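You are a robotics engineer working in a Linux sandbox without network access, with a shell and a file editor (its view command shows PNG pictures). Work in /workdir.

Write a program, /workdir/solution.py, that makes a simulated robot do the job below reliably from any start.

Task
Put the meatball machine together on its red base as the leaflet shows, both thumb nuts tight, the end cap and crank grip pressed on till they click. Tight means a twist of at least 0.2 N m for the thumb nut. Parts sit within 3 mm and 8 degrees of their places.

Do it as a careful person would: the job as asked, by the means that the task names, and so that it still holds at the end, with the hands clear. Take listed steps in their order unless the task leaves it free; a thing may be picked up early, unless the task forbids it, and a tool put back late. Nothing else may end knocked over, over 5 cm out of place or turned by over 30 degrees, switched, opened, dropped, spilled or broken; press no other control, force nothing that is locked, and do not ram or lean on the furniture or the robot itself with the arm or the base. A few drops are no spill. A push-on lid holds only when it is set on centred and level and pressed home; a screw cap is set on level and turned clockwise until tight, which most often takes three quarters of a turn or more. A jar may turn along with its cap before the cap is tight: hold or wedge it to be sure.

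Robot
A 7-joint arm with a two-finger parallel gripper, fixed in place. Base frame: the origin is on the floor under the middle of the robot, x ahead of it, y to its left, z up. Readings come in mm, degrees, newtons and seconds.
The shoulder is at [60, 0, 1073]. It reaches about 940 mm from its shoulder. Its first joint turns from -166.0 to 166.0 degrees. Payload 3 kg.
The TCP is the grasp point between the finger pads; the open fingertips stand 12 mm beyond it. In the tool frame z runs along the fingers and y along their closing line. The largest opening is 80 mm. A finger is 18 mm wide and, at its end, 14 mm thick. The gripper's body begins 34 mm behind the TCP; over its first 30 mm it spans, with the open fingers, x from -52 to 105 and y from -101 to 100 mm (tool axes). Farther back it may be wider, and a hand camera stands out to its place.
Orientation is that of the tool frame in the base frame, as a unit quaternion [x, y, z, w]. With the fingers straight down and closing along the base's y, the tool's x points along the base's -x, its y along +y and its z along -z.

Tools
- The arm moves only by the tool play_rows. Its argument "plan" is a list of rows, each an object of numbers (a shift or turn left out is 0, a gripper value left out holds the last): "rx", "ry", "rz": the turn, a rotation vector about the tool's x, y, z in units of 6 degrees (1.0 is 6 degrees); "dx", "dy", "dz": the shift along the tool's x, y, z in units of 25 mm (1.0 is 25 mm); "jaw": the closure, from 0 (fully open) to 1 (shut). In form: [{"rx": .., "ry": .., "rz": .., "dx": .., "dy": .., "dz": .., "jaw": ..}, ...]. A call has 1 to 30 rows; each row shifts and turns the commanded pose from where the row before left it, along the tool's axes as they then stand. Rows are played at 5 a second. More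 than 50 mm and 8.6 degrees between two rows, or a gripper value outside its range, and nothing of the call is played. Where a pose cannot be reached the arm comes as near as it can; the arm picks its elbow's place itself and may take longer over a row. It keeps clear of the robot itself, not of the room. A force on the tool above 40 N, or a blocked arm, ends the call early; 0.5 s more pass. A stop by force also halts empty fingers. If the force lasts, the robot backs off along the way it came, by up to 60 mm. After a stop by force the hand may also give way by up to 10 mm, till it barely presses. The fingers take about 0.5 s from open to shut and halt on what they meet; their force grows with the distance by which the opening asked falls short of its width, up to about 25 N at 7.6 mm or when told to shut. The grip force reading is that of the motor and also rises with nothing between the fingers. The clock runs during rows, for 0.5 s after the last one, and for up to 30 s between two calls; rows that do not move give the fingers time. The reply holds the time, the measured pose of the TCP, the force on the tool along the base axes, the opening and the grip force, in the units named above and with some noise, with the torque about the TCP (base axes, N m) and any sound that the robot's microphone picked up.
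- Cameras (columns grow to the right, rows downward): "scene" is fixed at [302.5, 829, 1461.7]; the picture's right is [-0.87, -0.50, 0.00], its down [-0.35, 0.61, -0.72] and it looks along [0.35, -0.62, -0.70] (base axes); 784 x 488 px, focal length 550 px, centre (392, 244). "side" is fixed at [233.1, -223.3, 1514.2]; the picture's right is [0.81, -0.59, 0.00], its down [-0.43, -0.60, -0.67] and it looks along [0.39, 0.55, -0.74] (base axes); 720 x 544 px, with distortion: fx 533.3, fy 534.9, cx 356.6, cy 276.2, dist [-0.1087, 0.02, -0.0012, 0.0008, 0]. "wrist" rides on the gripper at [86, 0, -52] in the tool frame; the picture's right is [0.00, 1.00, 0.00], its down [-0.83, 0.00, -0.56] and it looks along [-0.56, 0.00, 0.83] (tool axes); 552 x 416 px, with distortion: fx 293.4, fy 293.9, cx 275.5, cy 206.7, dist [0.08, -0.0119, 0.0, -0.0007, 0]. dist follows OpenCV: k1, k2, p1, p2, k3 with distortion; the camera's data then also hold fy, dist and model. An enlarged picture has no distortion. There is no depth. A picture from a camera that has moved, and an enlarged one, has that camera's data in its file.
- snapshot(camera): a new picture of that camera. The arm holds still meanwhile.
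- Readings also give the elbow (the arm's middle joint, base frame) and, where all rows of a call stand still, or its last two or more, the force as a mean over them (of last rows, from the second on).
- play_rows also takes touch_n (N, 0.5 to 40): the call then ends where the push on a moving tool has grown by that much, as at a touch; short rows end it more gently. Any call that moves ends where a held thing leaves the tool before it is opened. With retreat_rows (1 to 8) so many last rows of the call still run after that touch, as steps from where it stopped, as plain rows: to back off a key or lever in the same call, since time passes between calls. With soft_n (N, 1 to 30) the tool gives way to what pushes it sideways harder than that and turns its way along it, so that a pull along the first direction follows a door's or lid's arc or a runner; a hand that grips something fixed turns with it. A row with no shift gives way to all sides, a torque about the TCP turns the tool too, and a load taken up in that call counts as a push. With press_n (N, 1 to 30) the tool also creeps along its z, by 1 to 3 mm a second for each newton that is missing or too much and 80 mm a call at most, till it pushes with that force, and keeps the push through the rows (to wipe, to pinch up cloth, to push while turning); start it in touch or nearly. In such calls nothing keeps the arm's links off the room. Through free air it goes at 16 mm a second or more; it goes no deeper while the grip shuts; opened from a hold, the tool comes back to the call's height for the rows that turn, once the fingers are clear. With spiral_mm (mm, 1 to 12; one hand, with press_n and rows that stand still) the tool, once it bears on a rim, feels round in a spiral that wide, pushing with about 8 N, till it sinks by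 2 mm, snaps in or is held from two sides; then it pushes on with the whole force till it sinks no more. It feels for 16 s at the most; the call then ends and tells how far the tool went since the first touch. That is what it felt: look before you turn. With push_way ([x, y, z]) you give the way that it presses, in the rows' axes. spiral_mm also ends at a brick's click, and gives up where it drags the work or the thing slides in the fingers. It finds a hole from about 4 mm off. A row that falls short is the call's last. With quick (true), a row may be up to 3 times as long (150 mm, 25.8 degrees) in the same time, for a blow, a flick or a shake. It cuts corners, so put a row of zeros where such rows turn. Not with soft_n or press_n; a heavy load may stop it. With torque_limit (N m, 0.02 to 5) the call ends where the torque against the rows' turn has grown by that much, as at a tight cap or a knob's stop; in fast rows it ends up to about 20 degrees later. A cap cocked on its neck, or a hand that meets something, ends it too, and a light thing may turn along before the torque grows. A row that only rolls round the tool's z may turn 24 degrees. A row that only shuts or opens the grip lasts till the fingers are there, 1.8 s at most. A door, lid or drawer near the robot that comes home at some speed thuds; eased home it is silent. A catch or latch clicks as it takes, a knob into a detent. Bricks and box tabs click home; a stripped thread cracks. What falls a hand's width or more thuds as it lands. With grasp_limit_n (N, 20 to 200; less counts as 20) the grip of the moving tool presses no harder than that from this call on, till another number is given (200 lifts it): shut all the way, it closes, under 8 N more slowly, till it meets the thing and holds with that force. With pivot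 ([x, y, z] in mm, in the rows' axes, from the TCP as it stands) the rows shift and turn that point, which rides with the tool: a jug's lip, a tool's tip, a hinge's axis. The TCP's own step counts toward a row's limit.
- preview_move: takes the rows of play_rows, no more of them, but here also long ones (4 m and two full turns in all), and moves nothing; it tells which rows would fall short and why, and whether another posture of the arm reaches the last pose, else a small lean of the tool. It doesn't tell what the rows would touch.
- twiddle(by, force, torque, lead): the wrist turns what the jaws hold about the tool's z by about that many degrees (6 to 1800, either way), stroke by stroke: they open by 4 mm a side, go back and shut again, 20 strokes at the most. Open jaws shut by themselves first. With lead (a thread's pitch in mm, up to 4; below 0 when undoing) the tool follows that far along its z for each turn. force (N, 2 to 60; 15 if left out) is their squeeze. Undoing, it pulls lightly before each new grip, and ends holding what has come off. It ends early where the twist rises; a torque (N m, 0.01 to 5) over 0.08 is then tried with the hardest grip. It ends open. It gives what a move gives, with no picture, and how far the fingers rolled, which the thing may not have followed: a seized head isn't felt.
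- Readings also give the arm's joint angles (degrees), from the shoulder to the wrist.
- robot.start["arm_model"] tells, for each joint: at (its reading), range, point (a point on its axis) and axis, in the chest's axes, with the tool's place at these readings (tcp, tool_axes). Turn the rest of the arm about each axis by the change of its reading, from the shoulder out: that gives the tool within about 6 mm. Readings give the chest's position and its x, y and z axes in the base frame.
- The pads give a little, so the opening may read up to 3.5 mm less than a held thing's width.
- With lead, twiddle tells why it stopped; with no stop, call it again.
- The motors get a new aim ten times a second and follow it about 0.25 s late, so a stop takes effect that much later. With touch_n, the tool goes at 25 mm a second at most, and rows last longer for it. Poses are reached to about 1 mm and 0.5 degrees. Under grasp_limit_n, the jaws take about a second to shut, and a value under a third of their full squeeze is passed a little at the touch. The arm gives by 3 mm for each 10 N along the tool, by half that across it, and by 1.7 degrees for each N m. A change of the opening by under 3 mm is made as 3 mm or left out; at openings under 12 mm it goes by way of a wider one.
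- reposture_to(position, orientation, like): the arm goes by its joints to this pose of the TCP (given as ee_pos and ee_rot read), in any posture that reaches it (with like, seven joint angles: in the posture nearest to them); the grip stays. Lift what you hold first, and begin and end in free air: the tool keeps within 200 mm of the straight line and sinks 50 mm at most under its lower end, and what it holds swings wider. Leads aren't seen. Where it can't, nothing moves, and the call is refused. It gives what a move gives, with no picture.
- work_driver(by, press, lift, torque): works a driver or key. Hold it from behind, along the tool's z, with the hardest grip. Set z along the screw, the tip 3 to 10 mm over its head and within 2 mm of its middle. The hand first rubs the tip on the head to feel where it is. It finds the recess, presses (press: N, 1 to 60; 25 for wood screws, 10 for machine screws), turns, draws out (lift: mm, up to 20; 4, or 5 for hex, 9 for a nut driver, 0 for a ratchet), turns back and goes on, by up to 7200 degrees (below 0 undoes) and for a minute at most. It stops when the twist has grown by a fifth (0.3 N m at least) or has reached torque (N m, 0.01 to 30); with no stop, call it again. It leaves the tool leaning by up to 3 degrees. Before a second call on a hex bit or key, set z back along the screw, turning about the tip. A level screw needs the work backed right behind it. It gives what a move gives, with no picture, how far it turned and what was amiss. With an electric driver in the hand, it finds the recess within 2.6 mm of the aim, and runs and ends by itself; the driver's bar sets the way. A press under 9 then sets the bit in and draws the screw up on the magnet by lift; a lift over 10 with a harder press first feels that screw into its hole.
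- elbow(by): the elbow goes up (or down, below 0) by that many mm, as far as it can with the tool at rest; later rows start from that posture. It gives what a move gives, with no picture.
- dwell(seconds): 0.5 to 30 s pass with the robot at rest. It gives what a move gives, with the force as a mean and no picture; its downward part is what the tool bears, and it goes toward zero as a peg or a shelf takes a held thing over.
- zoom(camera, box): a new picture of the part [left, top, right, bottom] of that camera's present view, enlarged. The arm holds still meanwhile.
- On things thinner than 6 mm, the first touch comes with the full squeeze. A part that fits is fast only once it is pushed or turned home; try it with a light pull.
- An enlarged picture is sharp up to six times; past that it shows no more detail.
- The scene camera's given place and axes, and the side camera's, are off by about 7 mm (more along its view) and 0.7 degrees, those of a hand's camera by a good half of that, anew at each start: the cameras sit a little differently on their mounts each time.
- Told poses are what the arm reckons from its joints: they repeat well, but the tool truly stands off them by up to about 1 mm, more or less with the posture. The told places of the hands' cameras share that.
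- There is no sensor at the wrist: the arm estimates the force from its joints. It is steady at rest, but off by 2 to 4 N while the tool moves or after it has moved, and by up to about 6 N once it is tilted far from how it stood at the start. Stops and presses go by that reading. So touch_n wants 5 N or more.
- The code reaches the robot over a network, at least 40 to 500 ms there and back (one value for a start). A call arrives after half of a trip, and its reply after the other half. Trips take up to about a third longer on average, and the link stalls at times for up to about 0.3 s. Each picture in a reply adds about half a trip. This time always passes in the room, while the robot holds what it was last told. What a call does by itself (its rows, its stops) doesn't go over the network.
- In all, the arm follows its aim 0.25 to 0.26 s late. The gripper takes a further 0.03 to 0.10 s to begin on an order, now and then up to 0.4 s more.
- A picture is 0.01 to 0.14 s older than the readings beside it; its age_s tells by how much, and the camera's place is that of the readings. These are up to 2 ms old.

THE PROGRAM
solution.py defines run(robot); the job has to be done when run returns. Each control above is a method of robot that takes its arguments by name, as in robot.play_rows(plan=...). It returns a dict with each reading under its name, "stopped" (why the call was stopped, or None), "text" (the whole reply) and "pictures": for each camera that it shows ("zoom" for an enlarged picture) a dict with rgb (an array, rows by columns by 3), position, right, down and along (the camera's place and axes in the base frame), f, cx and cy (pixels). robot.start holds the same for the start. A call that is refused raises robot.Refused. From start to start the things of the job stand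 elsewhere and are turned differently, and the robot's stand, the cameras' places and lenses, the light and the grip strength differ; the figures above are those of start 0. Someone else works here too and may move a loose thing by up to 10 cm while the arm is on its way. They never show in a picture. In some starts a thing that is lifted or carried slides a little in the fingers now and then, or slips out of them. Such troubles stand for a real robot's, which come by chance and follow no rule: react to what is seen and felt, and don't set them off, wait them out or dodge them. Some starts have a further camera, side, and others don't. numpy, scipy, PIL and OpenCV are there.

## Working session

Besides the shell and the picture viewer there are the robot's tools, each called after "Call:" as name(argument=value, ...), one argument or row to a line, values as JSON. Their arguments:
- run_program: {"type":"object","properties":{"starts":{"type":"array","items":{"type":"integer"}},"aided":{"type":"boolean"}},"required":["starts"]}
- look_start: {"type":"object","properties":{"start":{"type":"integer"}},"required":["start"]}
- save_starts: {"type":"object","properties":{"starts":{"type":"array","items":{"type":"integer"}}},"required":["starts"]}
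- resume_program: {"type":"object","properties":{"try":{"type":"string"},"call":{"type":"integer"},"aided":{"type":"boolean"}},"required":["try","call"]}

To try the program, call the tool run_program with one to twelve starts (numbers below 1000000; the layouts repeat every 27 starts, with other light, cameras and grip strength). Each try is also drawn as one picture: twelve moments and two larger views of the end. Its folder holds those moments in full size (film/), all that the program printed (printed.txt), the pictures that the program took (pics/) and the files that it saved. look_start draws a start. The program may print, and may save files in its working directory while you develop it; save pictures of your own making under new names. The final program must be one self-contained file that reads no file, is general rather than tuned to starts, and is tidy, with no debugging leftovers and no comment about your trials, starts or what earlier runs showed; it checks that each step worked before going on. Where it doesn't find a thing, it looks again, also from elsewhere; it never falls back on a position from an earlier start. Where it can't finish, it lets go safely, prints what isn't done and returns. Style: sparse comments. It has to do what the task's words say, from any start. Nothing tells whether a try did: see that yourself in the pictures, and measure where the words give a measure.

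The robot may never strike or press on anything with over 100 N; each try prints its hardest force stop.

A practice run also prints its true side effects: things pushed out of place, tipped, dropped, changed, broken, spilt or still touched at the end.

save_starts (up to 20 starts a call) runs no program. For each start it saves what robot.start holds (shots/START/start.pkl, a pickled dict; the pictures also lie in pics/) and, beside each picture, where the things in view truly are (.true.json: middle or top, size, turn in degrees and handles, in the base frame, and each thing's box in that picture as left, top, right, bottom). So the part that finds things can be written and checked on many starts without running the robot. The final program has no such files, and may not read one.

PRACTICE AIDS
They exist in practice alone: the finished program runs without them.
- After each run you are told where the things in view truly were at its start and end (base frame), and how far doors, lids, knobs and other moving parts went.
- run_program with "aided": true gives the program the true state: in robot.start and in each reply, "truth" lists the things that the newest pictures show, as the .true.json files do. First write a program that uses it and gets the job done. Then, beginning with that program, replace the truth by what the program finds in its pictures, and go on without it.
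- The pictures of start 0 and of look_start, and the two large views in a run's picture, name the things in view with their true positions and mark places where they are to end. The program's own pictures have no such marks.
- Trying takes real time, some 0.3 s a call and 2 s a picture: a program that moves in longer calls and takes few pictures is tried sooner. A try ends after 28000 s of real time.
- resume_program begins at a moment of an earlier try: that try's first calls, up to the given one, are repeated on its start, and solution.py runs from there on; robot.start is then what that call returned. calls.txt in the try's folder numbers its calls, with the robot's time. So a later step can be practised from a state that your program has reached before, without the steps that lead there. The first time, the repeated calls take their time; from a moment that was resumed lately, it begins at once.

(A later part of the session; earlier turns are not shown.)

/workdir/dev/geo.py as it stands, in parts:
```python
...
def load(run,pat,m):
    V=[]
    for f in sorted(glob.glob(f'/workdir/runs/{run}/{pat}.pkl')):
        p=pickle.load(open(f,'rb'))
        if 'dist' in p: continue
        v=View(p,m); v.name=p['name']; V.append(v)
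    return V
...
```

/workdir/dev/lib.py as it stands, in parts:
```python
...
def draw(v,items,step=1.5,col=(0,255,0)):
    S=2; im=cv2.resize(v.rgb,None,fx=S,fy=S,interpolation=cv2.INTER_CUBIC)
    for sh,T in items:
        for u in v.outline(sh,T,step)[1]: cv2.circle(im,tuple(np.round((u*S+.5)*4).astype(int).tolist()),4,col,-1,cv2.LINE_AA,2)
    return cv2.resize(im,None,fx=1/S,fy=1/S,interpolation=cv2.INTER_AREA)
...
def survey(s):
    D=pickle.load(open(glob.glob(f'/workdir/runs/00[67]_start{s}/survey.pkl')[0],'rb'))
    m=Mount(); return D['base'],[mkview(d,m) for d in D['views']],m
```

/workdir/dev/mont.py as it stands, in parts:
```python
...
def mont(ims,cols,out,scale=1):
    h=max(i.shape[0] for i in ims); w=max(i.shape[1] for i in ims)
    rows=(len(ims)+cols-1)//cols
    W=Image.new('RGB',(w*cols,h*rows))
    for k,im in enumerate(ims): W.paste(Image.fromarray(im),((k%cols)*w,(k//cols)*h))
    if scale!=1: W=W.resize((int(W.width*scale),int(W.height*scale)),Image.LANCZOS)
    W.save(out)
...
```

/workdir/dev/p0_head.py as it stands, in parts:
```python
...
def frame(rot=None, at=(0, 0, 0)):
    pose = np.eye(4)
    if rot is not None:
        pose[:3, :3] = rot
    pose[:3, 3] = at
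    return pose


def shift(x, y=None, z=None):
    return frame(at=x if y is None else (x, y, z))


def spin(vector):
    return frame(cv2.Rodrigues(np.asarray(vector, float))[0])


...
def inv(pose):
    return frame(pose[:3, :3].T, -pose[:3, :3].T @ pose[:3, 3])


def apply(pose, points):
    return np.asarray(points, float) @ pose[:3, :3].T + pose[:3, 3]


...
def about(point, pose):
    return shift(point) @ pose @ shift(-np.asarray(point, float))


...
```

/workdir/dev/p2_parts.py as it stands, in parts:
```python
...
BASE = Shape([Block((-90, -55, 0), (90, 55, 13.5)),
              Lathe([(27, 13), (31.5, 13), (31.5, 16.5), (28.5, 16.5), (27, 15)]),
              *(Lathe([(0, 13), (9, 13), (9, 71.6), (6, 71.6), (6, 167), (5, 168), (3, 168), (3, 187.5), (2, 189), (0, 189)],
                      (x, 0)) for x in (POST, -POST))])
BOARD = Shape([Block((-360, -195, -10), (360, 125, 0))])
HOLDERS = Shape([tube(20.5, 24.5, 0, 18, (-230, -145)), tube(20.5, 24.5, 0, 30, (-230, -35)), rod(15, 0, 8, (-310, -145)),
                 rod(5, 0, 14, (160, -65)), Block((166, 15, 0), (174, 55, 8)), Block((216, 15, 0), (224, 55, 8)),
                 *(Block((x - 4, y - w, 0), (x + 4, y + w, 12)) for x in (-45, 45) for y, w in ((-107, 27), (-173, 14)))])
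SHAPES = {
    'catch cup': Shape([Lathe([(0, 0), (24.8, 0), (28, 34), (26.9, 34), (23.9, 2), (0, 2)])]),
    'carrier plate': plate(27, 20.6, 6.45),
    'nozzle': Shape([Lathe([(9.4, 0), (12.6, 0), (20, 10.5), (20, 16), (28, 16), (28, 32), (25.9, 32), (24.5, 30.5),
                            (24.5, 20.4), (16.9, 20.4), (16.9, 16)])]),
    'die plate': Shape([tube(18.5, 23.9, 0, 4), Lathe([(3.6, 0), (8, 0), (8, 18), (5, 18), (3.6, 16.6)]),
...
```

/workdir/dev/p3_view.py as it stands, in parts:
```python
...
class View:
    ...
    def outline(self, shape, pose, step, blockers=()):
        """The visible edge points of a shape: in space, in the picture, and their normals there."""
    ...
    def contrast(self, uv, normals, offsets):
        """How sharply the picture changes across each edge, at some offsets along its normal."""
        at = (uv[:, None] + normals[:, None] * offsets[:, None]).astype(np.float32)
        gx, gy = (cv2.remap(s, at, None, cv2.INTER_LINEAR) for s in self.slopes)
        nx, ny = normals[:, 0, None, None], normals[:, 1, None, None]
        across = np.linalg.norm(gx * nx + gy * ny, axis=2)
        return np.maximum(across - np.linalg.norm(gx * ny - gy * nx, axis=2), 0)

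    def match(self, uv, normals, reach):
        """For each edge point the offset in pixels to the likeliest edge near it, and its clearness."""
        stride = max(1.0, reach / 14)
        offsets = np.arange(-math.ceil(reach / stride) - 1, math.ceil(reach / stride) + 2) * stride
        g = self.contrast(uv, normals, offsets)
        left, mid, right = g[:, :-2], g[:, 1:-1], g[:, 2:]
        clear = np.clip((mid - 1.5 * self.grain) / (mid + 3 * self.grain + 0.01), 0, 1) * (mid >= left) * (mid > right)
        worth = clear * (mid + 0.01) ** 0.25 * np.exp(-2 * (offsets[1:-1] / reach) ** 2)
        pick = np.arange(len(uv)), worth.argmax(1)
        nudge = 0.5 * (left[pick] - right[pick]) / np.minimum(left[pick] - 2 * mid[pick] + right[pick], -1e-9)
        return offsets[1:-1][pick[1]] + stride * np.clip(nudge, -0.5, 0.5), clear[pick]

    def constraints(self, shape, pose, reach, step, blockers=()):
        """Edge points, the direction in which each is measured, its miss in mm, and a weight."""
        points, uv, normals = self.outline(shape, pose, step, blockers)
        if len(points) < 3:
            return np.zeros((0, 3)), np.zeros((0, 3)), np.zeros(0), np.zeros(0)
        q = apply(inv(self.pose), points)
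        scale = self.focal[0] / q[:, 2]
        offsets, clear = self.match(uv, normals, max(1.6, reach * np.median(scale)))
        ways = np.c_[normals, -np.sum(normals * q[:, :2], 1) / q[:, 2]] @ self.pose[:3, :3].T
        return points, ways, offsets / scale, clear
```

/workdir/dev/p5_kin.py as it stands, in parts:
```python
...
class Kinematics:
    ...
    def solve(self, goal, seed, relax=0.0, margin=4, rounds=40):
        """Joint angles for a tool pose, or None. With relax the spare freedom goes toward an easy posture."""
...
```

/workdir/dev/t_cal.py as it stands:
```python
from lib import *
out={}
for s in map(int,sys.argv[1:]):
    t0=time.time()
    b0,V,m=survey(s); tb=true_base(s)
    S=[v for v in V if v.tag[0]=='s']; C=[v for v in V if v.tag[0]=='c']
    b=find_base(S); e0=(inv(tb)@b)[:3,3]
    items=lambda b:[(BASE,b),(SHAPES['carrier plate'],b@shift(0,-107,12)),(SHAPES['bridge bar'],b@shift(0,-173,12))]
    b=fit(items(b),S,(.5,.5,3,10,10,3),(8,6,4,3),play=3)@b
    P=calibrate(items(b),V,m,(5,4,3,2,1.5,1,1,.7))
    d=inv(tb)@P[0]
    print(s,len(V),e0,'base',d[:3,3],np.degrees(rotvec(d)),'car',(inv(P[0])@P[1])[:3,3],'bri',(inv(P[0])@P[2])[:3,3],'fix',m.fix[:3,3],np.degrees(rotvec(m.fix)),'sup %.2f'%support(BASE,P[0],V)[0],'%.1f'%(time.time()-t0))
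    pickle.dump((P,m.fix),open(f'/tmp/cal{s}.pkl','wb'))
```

View /tmp/a.png

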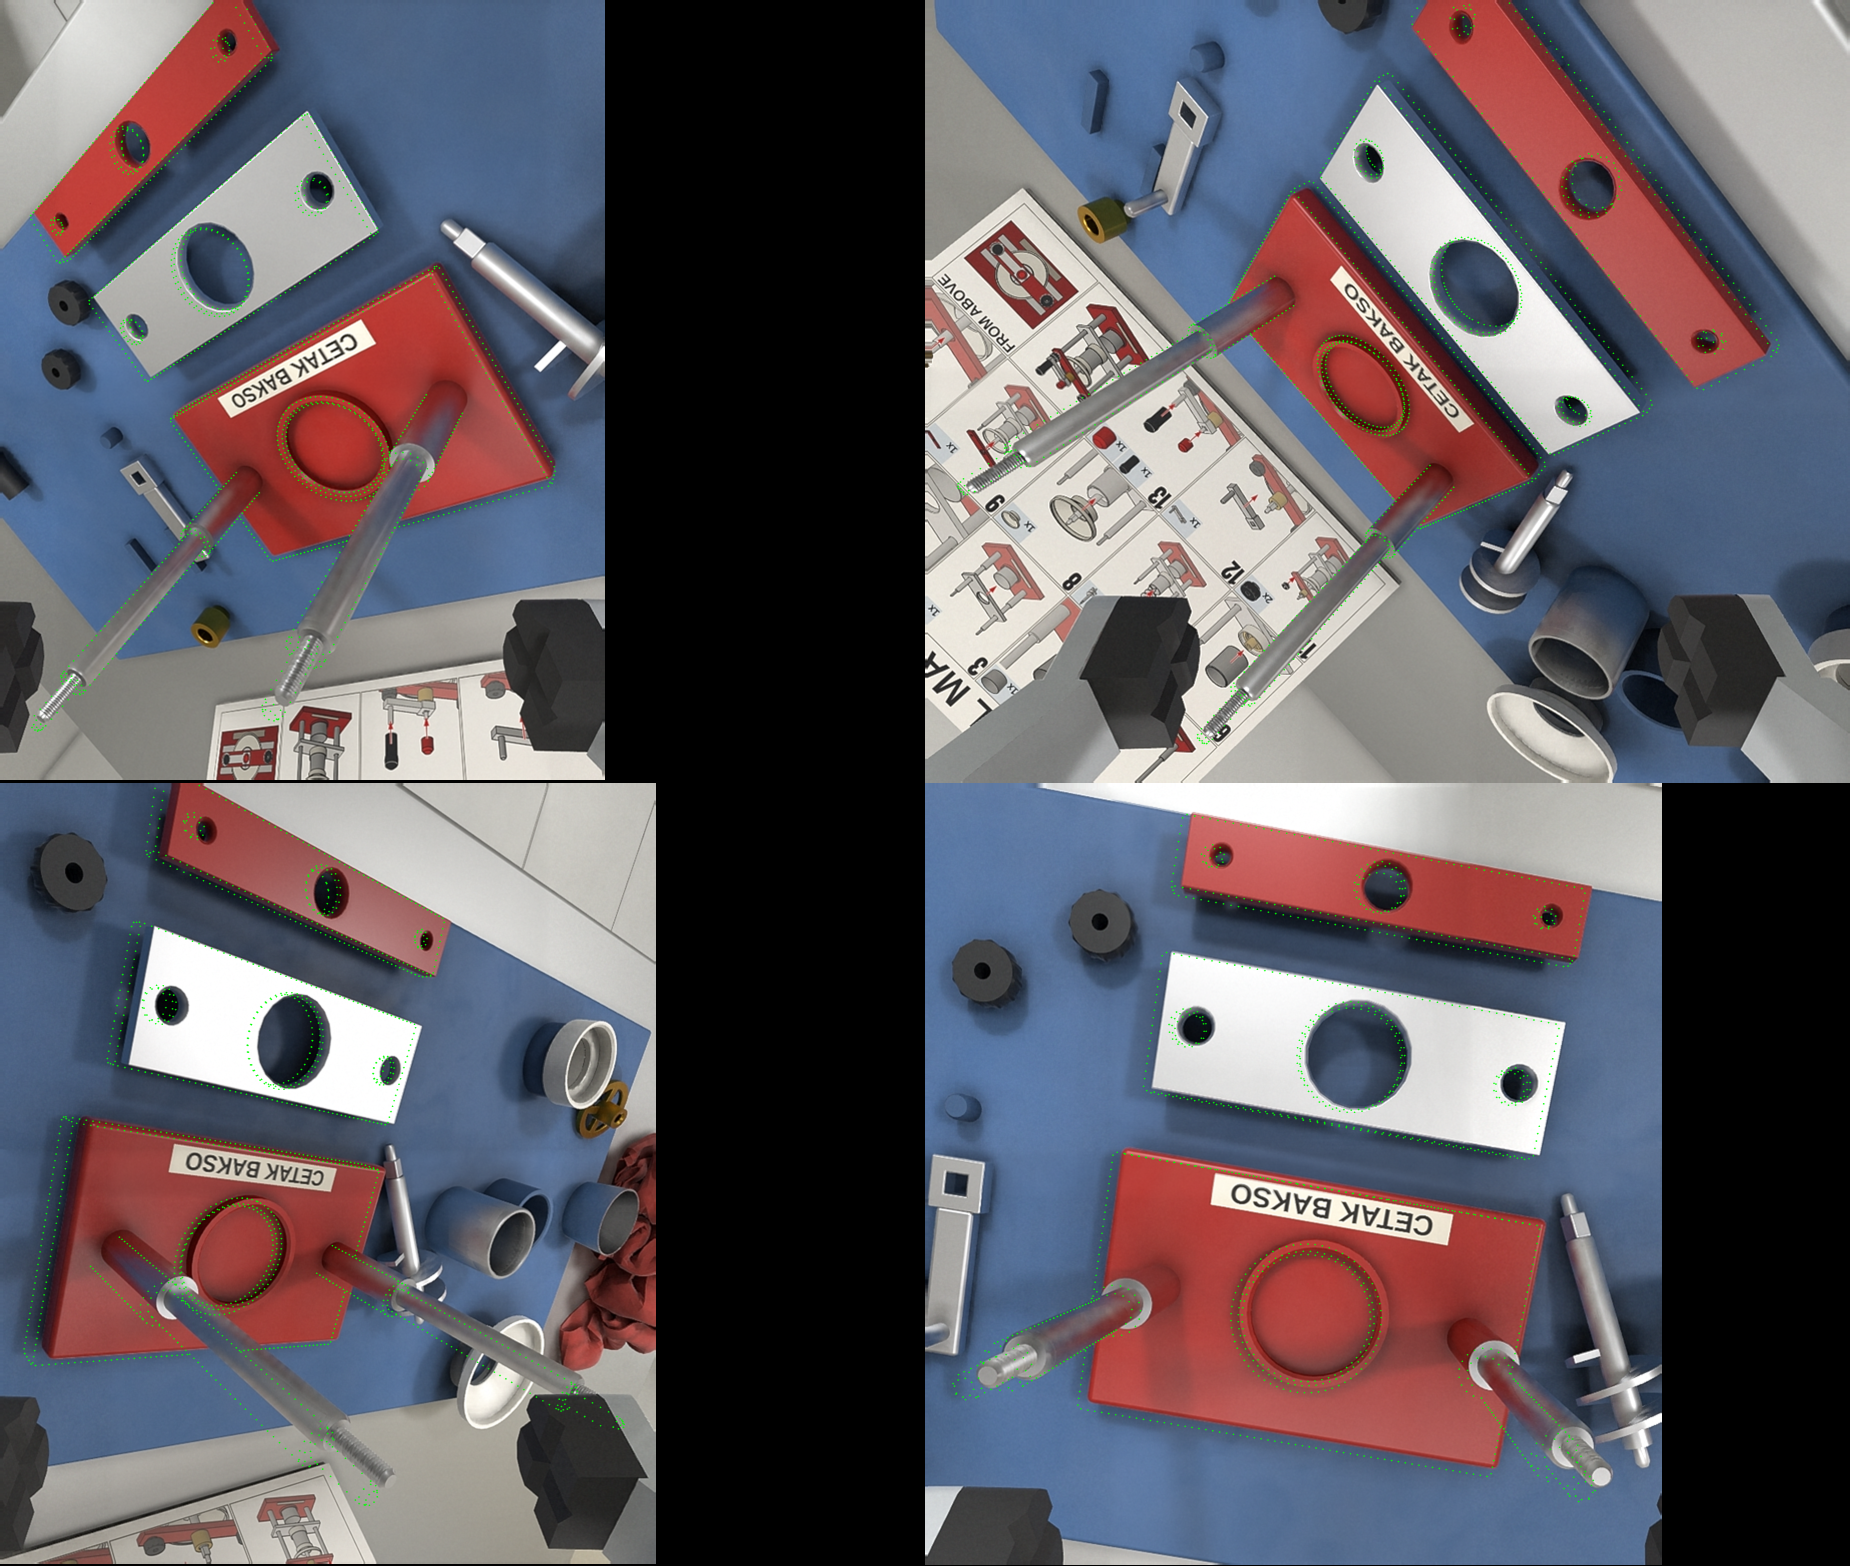

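```bash
cd /workdir/dev; python3 - <<'EOF'
s=open('p3_view.py').read()
i=s.index('    def match(self')
s=s[:i]+'''    def match(self, uv, normals, reach):
        """For each edge point the offsets in pixels to the clearest edges near it, and their clearness."""
        stride = max(1.0, reach / 30)
        offsets = np.arange(-math.ceil(reach / stride) - 1, math.ceil(reach / stride) + 2) * stride
        g = self.contrast(uv, normals, offsets)
        left, mid, right = g[:, :-2], g[:, 1:-1], g[:, 2:]
        clear = self.clearness(mid) * (mid >= left) * (mid > right)
        pick = np.arange(len(uv))[:, None], np.argsort(-clear, 1)[:, :4]
        nudge = 0.5 * (left[pick] - right[pick]) / np.minimum(left[pick] - 2 * mid[pick] + right[pick], -1e-9)
        return offsets[1:-1][pick[1]] + stride * np.clip(nudge, -0.5, 0.5), clear[pick]

    def clearness(self, contrast):
        return np.clip((contrast - 1.5 * self.grain) / (contrast + 3 * self.grain + 0.01), 0, 1)

    def evidence(self, items, reach, blockers=()):
        """Rows of: an edge point, the way in which it is measured, its length, and four misses in mm with their clearness."""
        rows = [np.zeros((0, 15))]
        for k, (shape, pose) in enumerate(items):
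            step = float(np.clip(round(shape.reach / 14), 1, 3))
            points, uv, normals = self.outline(shape, pose, step, (*items[:k], *items[k + 1:], *blockers))
            if len(points):
                q = apply(inv(self.pose), points)
                scale = self.focal[0] / q[:, 2:]
                offsets, clear = self.match(uv, normals, max(2.0, reach * np.median(scale)))
                ways = np.c_[normals, -np.sum(normals * q[:, :2], 1) / q[:, 2]] @ self.pose[:3, :3].T
                rows.append(np.c_[points, ways, np.full(len(q), step), offsets / scale, clear])
        return np.concatenate(rows)


'''
open('p3_view.py','w').write(s)
EOF
cat > p4b_fit.py <<'EOF'
def agreement(rows, moved, slack):
    """How well each edge point agrees with each of its matches, once it has moved so far along its way."""
    return rows[:, 11:15] / (1 + ((rows[:, 7:11] - moved[..., None]) / slack) ** 2) ** 2


def descend(rows, jac, prior, state, step, slacks):
    """Robust least squares for a step in the state, with the matches chosen anew in each round."""
    for slack in slacks:
        agree = agreement(rows, jac @ step, slack)
        pick = np.arange(len(rows)), agree.argmax(1)
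        weight = agree[pick] * rows[:, 6] / (0.3 + 2 * slack ** 2)
        step = np.linalg.solve(np.diag(prior) + jac.T @ (jac * weight[:, None]),
                               jac.T @ (weight * rows[:, 7:11][pick]) - prior * state)
    return step


def sweep(rows, ways, spread, slack):
    """The shift within twice the spread with which most edges agree."""
    keep = slice(None, None, len(rows) // 500 + 1)
    counts = np.minimum(2 * np.array(spread) // slack, 7).astype(int)
    shifts = np.array(list(itertools.product(*(np.arange(-n, n + 1) * 2 * s / max(n, 1) for n, s in zip(counts, spread)))))
    score = agreement(rows[keep].astype(np.float32), (shifts @ ways[keep].T).astype(np.float32), slack).max(2) @ rows[keep, 6]
    return shifts[np.argmax(score * (1 - 0.02 * np.sum((shifts / spread) ** 2, 1)))]


def fit(items, views, spread, blockers=(), axes=None, play=0.5, fine=0.35):
    """The move that lays the edges of some shapes, as one body, on those in the pictures.

    spread is the expected error, in degrees about and mm along the axes; each view may be off by play mm."""
    axes = items[0][1] @ shift(items[0][0].middle) if axes is None else axes
    prior = 1 / np.r_[np.radians(spread[:3]), spread[3:], [play] * (3 * len(views))] ** 2
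    state, move = np.zeros(len(prior)), np.eye(4)
    coarse = max(1.0, 0.35 * max(spread[3:]))
    passes = ((2.5 * max(1.5, *spread[3:]), coarse, 0.7 * coarse), (2.5 * coarse, coarse, 1.5 * fine), (5 * fine, 2 * fine, fine))
    for number, (reach, first, last) in enumerate(passes):
        found = [view.evidence([(shape, shift(off) @ move @ pose) for shape, pose in items], reach, blockers)
                 for view, off in zip(views, state[6:].reshape(-1, 3))]
        rows = np.concatenate(found)
        if len(rows) < 5:
            break
        ways, owner = rows[:, 3:6], np.repeat(np.eye(len(views)), [len(f) for f in found], 0)
        jac = np.c_[np.cross(rows[:, :3] - apply(move, axes[:3, 3]), ways) @ axes[:3, :3], ways @ axes[:3, :3],
                    (owner[:, :, None] * ways[:, None]).reshape(len(rows), -1)]
        step = np.zeros(len(prior))
        if number == 0:
            step[3:6] = sweep(rows, jac[:, 3:6], spread[3:], coarse)
        state += descend(rows, jac, prior, state, step, np.geomspace(first, last, 8))
        move = axes @ shift(state[3:6]) @ spin(state[:3]) @ inv(axes)
    return move


def calibrate(items, views, mount):
    """Fits the poses of some shapes together with the camera's seat on the hand."""
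    poses = [pose for _, pose in items]
    first_view = 6 + 6 * len(items)
    prior = 1 / np.r_[[0.01] * 3, [5] * 3, ([0.1] * 3 + [30] * 3) * len(items), [0.35] * (3 * len(views))] ** 2
    state = np.zeros(len(prior))
    for number, slack in enumerate((2, 1, 0.6, 0.4)):
        found, jacs = [], []
        for i, view in enumerate(views):
            off = shift(state[first_view + 3 * i:][:3])
            placed = [(shape, off @ pose) for (shape, _), pose in zip(items, poses)]
            move = np.eye(4)
            if number == 0:
                axes = frame(view.pose[:3, :3], poses[0][:3, 3])
                move = fit(placed, [view], (0.5, 0.5, 1, 5, 5, 2), axes=axes, fine=0.6)
            for k, (shape, pose) in enumerate(placed):
                rows = view.evidence([(shape, move @ pose)], 2.5 * slack, placed[:k] + placed[k + 1:])
                points, ways = rows[:, :3], rows[:, 3:6]
                if number == 0:
                    rows[:, 11:15] = agreement(rows, np.zeros(1), 0.7)
                    rows[:, 7:11] += np.sum(ways * (points - apply(inv(move), points)), 1, keepdims=True)
                seen, jac = ways @ view.pose[:3, :3], np.zeros((len(rows), len(prior)))
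                jac[:, :6] = -np.c_[np.cross(apply(inv(view.pose), points), seen), seen]
                jac[:, 6 + 6 * k:12 + 6 * k] = np.c_[np.cross(points - pose[:3, 3], ways), ways]
                jac[:, first_view + 3 * i:first_view + 3 * i + 3] = ways
                found.append(rows)
                jacs.append(jac)
        step = descend(np.concatenate(found), np.concatenate(jacs), prior, state, 0 * state,
                       np.geomspace(10 if number == 0 else slack, 0.6 * slack, 8))
        state += step
        mount.fix = mount.fix @ shift(step[3:6]) @ spin(step[:3])
        poses = [shift(d[3:]) @ about(pose[:3, 3], spin(d[:3])) @ pose
                 for pose, d in zip(poses, step[6:first_view].reshape(-1, 6))]
    return poses


def support(shape, pose, views, blockers=(), slack=1.0):
    """How much of a shape's outline the pictures show: as a share, and the length in view in mm."""
    shown = length = 0
    for view in views:
        rows = view.evidence([(shape, pose)], 2 * slack, blockers)
        if len(rows) > 3:
            step = descend(rows, rows[:, 3:6], np.full(3, 4.0), np.zeros(3), np.zeros(3), [slack] * 3)
            shown += agreement(rows, rows[:, 3:6] @ step, slack).max(1) @ rows[:, 6]
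            length += rows[:, 6].sum()
    return shown / max(length, 1), length


EOF
sed -i 's/(.5,.5,3,10,10,3),(8,6,4,3),play=3)/(.3,.3,2,6,6,1),play=2,fine=1)/; s/,V,m,(5,4,3,2,1.5,1,1,.7))/,V,m)/' t_cal.py
export OMP_NUM_THREADS=1 OPENBLAS_NUM_THREADS=1; python3 t_cal.py 0 1 2 3 4 5 6 > /tmp/o1 & python3 t_cal.py 7 8 9 10 11 12 13 >/tmp/o2; wait; cat /tmp/o1 /tmp/o2
```

```text
0 10 [0. 0. 0.] base [-1.73  0.32  0.39] [0.01 0.03 0.13] car [   0.07 -107.1    11.36] bri [   0.08 -172.92   11.39] fix [ 1.76  1.96 -1.1 ] [-0.38  0.04  0.01] sup 0.54 3.2
1 10 [1.41 0.48 0.  ] base [0.14 0.72 0.1 ] [-0.05  0.03  0.05] car [  -0.01 -107.15   11.17] bri [   0.   -172.95   11.3 ] fix [ 2.8   0.85 -5.13] [-0.33  0.1  -0.25] sup 0.61 3.2
2 10 [-0.    0.48  0.  ] base [-0.61  0.37  1.18] [0.19 0.1  0.04] car [  -0.03 -107.13   11.26] bri [  -0.03 -172.98   11.42] fix [-0.87  1.21 -0.15] [-0.12  0.04 -0.15] sup 0.57 3.1
3 10 [-2.83 -3.76  0.  ] base [-0.18 -2.58  0.18] [-0.23  0.1  -0.01] car [   0.09 -107.11   10.88] bri [   0.07 -173.1    10.86] fix [ 0.14 -0.38 -5.04] [ 0.31  0.02 -0.03] sup 0.59 3.1
4 10 [0. 0. 0.] base [ 0.4  -0.19  0.42] [-0.02  0.02  0.03] car [   0.1  -107.12   11.33] bri [   0.09 -172.92   11.34] fix [ 1.01  2.19 -3.04] [-0.39  0.3  -0.26] sup 0.53 3.1
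5 10 [ 5. -5.  0.] base [-0.55  0.08  0.16] [-0.11  0.   -0.01] car [   0.01 -106.95   11.31] bri [  -0.02 -172.71   11.14] fix [ 4.6   1.42 -2.38] [-0.14  0.23  0.69] sup 0.50 3.0
6 10 [ 0.   -6.59  0.  ] base [ 0.53 -1.51 -0.13] [-0.09  0.05 -0.01] car [   0.02 -107.15   11.36] bri [   0.03 -173.02   11.45] fix [-4.51 -1.7  -0.57] [-0.51  0.01  0.09] sup 0.59 3.1
7 10 [1.41 0.48 0.  ] base [-0.02  0.29  0.51] [-0.1  -0.11  0.03] car [   0.07 -107.08   11.45] bri [   0.05 -172.74   11.26] fix [-0.37 -3.49 -0.12] [0.09 0.2  0.38] sup 0.53 3.2
8 10 [-0.    0.48  0.  ] base [-0.66  0.85  0.54] [ 0.02  0.03 -0.01] car [   0.04 -107.12   11.2 ] bri [  -0.04 -172.99   10.98] fix [-0.16  0.52  4.33] [-0.01 -0.01 -0.27] sup 0.56 3.2
9 10 [0. 0. 0.] base [0.05 0.45 0.33] [-0.08  0.1   0.01] car [   0.02 -107.13   11.2 ] bri [  -0.04 -172.89   11.16] fix [ 4.63  1.08 -1.67] [-0.2  -0.2  -0.01] sup 0.57 3.1
10 10 [0.   0.48 0.  ] base [0.04 0.99 0.5 ] [-0.08 -0.1   0.03] car [  -0.02 -107.12   11.28] bri [  -0.02 -172.97   11.15] fix [-0.62  1.3  -9.2 ] [-0.04 -0.26  0.17] sup 0.57 3.1
11 10 [-0.71 -0.23  0.  ] base [0.15 0.51 0.72] [ 0.01  0.02 -0.02] car [   0.08 -107.09   11.18] bri [   0.04 -172.94   11.18] fix [ 0.92 -3.25  7.11] [-0.15 -0.06 -0.29] sup 0.57 3.0
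12 10 [ 5. -5.  0.] base [ 0.73 -0.99 -0.43] [-0.12 -0.    0.04] car [  -0.01 -107.04   11.35] bri [  -0.   -172.61   11.34] fix [-2.39  6.62 -8.24] [-0.07  0.19  0.14] sup 0.57 3.1
13 10 [ 4.24 -2.35  0.  ] base [ 1.15  0.42 -0.12] [-0.14 -0.08 -0.01] car [   0.07 -107.07   11.63] bri [   0.22 -172.69   11.3 ] fix [-2.84  4.93 -8.55] [-0.07  0.28  0.15] sup 0.52 3.1
```

```bash
cd /workdir/dev; cat >> lib.py <<'EOF'
def ringfit(shape,sets,slack=.5):
    """per lathe vertex: dr,dz"""
    R=[]
    for V,T in sets:
        for v in V:
            rows=v.evidence([(shape,T)],2.5)
            if len(rows)<5: continue
            st=descend(rows,rows[:,3:6],np.full(3,8.0),np.zeros(3),np.zeros(3),[.7,.5,.5])
            rows[:,7:11]-=(rows[:,3:6]@st)[:,None]
            rows[:,:3]=apply(inv(T),rows[:,:3]); rows[:,3:6]=rows[:,3:6]@T[:3,:3]; R.append(rows)
    R=np.concatenate(R)
    for so in (*shape.solids,*shape.holes):
        if isinstance(so,Lathe):
            d=R[:,:2]-so.at[:2]; r=np.hypot(*d.T)
            for r0,z0 in so.outline:
                k=(abs(r-r0)<.01)&(abs(R[:,2]-z0)<.01)
                if k.sum()<20: continue
                J=np.c_[np.sum(d[k]/r[k,None]*R[k,3:5],1),R[k,5]]
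                st=descend(R[k],J,np.full(2,1.),np.zeros(2),np.zeros(2),np.geomspace(1.2,slack*.7,20))
                print(f'  at {so.at[0]:.0f} r {r0:.1f} z {z0:.1f} -> {r0+st[0]:.2f} {z0+st[1]:.2f} n {k.sum()} agree {agreement(R[k],J@st,slack).max(1).mean():.2f}')
        elif isinstance(so,Block):
            for z0 in (so.lo[2],so.hi[2]):
                k=(abs(R[:,2]-z0)<.01)&np.all((R[:,:2]>so.lo[:2]-.01)&(R[:,:2]<so.hi[:2]+.01),1)&np.any((abs(R[:,:2]-so.lo[:2])<.01)|(abs(R[:,:2]-so.hi[:2])<.01),1)
                if k.sum()<20: continue
                J=np.c_[(abs(R[k,0]-so.lo[0])<.01)*R[k,3],(abs(R[k,0]-so.hi[0])<.01)*R[k,3],(abs(R[k,1]-so.lo[1])<.01)*R[k,4],(abs(R[k,1]-so.hi[1])<.01)*R[k,4],R[k,5]]
                st=descend(R[k],J,np.full(5,1.),np.zeros(5),np.zeros(5),np.geomspace(1.2,slack*.7,20))
                print('  block',so.lo,so.hi,'z',z0,'->',np.r_[so.lo[0],so.hi[0],so.lo[1],so.hi[1],z0]+st,k.sum(),f'{agreement(R[k],J@st,slack).max(1).mean():.2f}')
def calibrated(s):
    b0,V,m=survey(s); P,m.fix=pickle.load(open(f'/tmp/cal{s}.pkl','rb')); return V,P
EOF
cat > t.py <<'EOF'
from lib import *
S=[calibrated(s) for s in range(14)]
ringfit(SHAPES['carrier plate'],[(V[6:],P[1]) for V,P in S])
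ringfit(SHAPES['bridge bar'],[(V[6:],P[2]) for V,P in S])
print('base'); ringfit(BASE,[(V[6:],P[0]) for V,P in S])
print('board'); ringfit(BOARD,[(V,P[0]) for V,P in S])
print('holders'); ringfit(HOLDERS,[(V,P[0]) for V,P in S])
V,P=S[2]
mont([draw(v,[(BASE,P[0]),(BOARD,P[0]),(HOLDERS,P[0])],3) for v in (V[1],V[4])],2,'/tmp/a.png',1)
EOF
python3 t.py
```

```text
  block [-80. -27.   0.] [80. 27.  8.] z 0.0 -> [-80.29  80.37 -27.48  26.7    0.97] 1994 0.76
  block [-80. -27.   0.] [80. 27.  8.] z 8.0 -> [-80.17  80.05 -26.99  27.03   7.91] 7952 0.82
  at 0 r 21.6 z 0.0 -> 20.77 0.49 n 200 agree 0.61
  at 0 r 20.6 z 1.0 -> 20.51 0.82 n 1360 agree 0.65
  at 0 r 20.6 z 7.0 -> 21.26 8.03 n 2408 agree 0.68
  at 0 r 21.6 z 8.0 -> 21.27 8.03 n 2520 agree 0.68
  at 66 r 7.5 z 0.0 -> 7.39 -0.08 n 82 agree 0.67
  at 66 r 6.5 z 1.0 -> 6.37 1.00 n 347 agree 0.71
  at 66 r 6.5 z 7.0 -> 7.28 8.24 n 784 agree 0.61
  at 66 r 7.5 z 8.0 -> 7.33 8.18 n 896 agree 0.61
  at -66 r 7.5 z 0.0 -> 7.32 0.23 n 80 agree 0.56
  at -66 r 6.5 z 1.0 -> 6.43 1.16 n 345 agree 0.54
  at -66 r 6.5 z 7.0 -> 6.22 6.49 n 784 agree 0.46
  at -66 r 7.5 z 8.0 -> 7.29 8.21 n 896 agree 0.64
  block [-80. -14.   0.] [80. 14.  8.] z 0.0 -> [-80.41  80.45 -14.55  14.24   1.26] 3158 0.72
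  block [-80. -14.   0.] [80. 14.  8.] z 8.0 -> [-80.1   80.01 -13.91  13.92   7.86] 6819 0.75
  at 0 r 10.0 z 0.0 -> 10.00 0.06 n 55 agree 0.64
  at 0 r 9.0 z 1.0 -> 8.83 1.35 n 500 agree 0.50
  at 0 r 9.0 z 7.0 -> 8.67 6.54 n 1064 agree 0.49
  at 0 r 10.0 z 8.0 -> 9.98 8.03 n 1176 agree 0.58
  at 66 r 3.5 z 1.0 -> 3.46 1.15 n 155 agree 0.48
  at 66 r 3.5 z 7.0 -> 3.38 6.98 n 448 agree 0.49
  at 66 r 4.5 z 8.0 -> 4.42 8.13 n 504 agree 0.57
  at -66 r 3.5 z 1.0 -> 3.55 0.91 n 158 agree 0.48
  at -66 r 3.5 z 7.0 -> 3.36 6.94 n 448 agree 0.44
  at -66 r 4.5 z 8.0 -> 4.43 8.06 n 504 agree 0.60
base
  block [-90. -55.   0.] [90.  55.  13.5] z 0.0 -> [-90.64  90.2  -54.38  55.    -0.28] 4152 0.41
  block [-90. -55.   0.] [90.  55.  13.5] z 13.5 -> [-89.86  89.83 -55.05  54.78  13.73] 9965 0.65
  at 0 r 31.5 z 16.5 -> 30.98 15.45 n 3593 agree 0.37
  at 0 r 28.5 z 16.5 -> 28.41 17.60 n 3353 agree 0.35
  at 0 r 27.0 z 15.0 -> 27.46 15.68 n 3106 agree 0.39
  at 66 r 9.0 z 71.6 -> 9.10 71.60 n 801 agree 0.58
  at 66 r 6.0 z 71.6 -> 5.84 71.35 n 402 agree 0.42
  at 66 r 6.0 z 167.0 -> 5.05 167.88 n 488 agree 0.48
  at 66 r 5.0 z 168.0 -> 5.00 167.82 n 405 agree 0.51
  at 66 r 3.0 z 168.0 -> 2.89 168.06 n 232 agree 0.49
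  at 66 r 3.0 z 187.5 -> 2.94 187.29 n 254 agree 0.37
  at 66 r 2.0 z 189.0 -> 2.00 188.84 n 320 agree 0.49
  at -66 r 9.0 z 71.6 -> 9.13 71.61 n 814 agree 0.60
  at -66 r 6.0 z 71.6 -> 5.85 71.55 n 400 agree 0.49
  at -66 r 6.0 z 167.0 -> 5.04 167.76 n 462 agree 0.45
  at -66 r 5.0 z 168.0 -> 4.99 167.71 n 375 agree 0.43
  at -66 r 3.0 z 168.0 -> 2.90 168.08 n 216 agree 0.44
  at -66 r 3.0 z 187.5 -> 2.97 187.36 n 234 agree 0.37
  at -66 r 2.0 z 189.0 -> 1.95 188.83 n 289 agree 0.50
board
  block [-360. -195.  -10.] [360. 125.   0.] z -10.0 -> [-360.    360.   -195.18  125.     -9.08] 7870 0.62
  block [-360. -195.  -10.] [360. 125.   0.] z 0.0 -> [-360.04  360.09 -194.91  125.     -0.38] 57120 0.37
holders
  at -230 r 20.5 z 0.0 -> 20.67 0.91 n 1437 agree 0.27
  at -230 r 24.5 z 0.0 -> 24.73 0.07 n 2258 agree 0.45
  at -230 r 24.5 z 18.0 -> 24.78 17.87 n 3966 agree 0.34
  at -230 r 20.5 z 18.0 -> 20.90 16.74 n 3330 agree 0.35
  at -230 r 20.5 z 0.0 -> 20.38 0.75 n 1014 agree 0.36
  at -230 r 24.5 z 0.0 -> 24.35 0.03 n 2247 agree 0.50
  at -230 r 24.5 z 30.0 -> 24.44 29.91 n 4012 agree 0.47
  at -230 r 20.5 z 30.0 -> 20.34 29.03 n 3363 agree 0.58
  at -310 r 15.0 z 0.0 -> 14.27 0.64 n 1075 agree 0.41
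  at -310 r 15.0 z 8.0 -> 13.94 7.71 n 2009 agree 0.34
  at 160 r 5.0 z 0.0 -> 4.90 0.50 n 658 agree 0.11
  at 160 r 5.0 z 14.0 -> 3.48 14.24 n 1111 agree 0.05
  block [166.  15.   0.] [174.  55.   8.] z 0.0 -> [166.03 174.25  15.06  54.97   0.31] 1829 0.50
  block [166.  15.   0.] [174.  55.   8.] z 8.0 -> [166.25 173.65  15.37  55.28   7.1 ] 3509 0.36
  block [216.  15.   0.] [224.  55.   8.] z 0.0 -> [216.14 222.51  15.07  54.98   0.11] 1522 0.51
  block [216.  15.   0.] [224.  55.   8.] z 8.0 -> [216.17 223.66  15.29  55.37   7.09] 2901 0.36
  block [ -49. -134.    0.] [-41. -80.  12.] z 0.0 -> [ -51.3   -40.72 -133.08  -79.05    2.03] 2797 0.05
  block [ -49. -134.    0.] [-41. -80.  12.] z 12.0 -> [ -49.78  -41.15 -134.16  -79.88   19.27] 5657 0.09
  block [ -49. -187.    0.] [ -41. -159.   12.] z 0.0 -> [ -50.01  -40.88 -186.93 -157.78   -0.66] 1629 0.04
  block [ -49. -187.    0.] [ -41. -159.   12.] z 12.0 -> [ -48.79  -40.82 -187.98 -157.9    16.25] 3238 0.10
  block [  41. -134.    0.] [ 49. -80.  12.] z 0.0 -> [  37.77   49.33 -132.43  -78.87    0.8 ] 2825 0.05
  block [  41. -134.    0.] [ 49. -80.  12.] z 12.0 -> [  41.05   48.99 -134.22  -79.92   19.25] 5767 0.09
  block [  41. -187.    0.] [  49. -159.   12.] z 0.0 -> [  40.32   50.59 -186.63 -157.33   -0.78] 1644 0.05
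  block [  41. -187.    0.] [  49. -159.   12.] z 12.0 -> [  40.9    48.57 -188.05 -157.89   16.15] 3258 0.11
```

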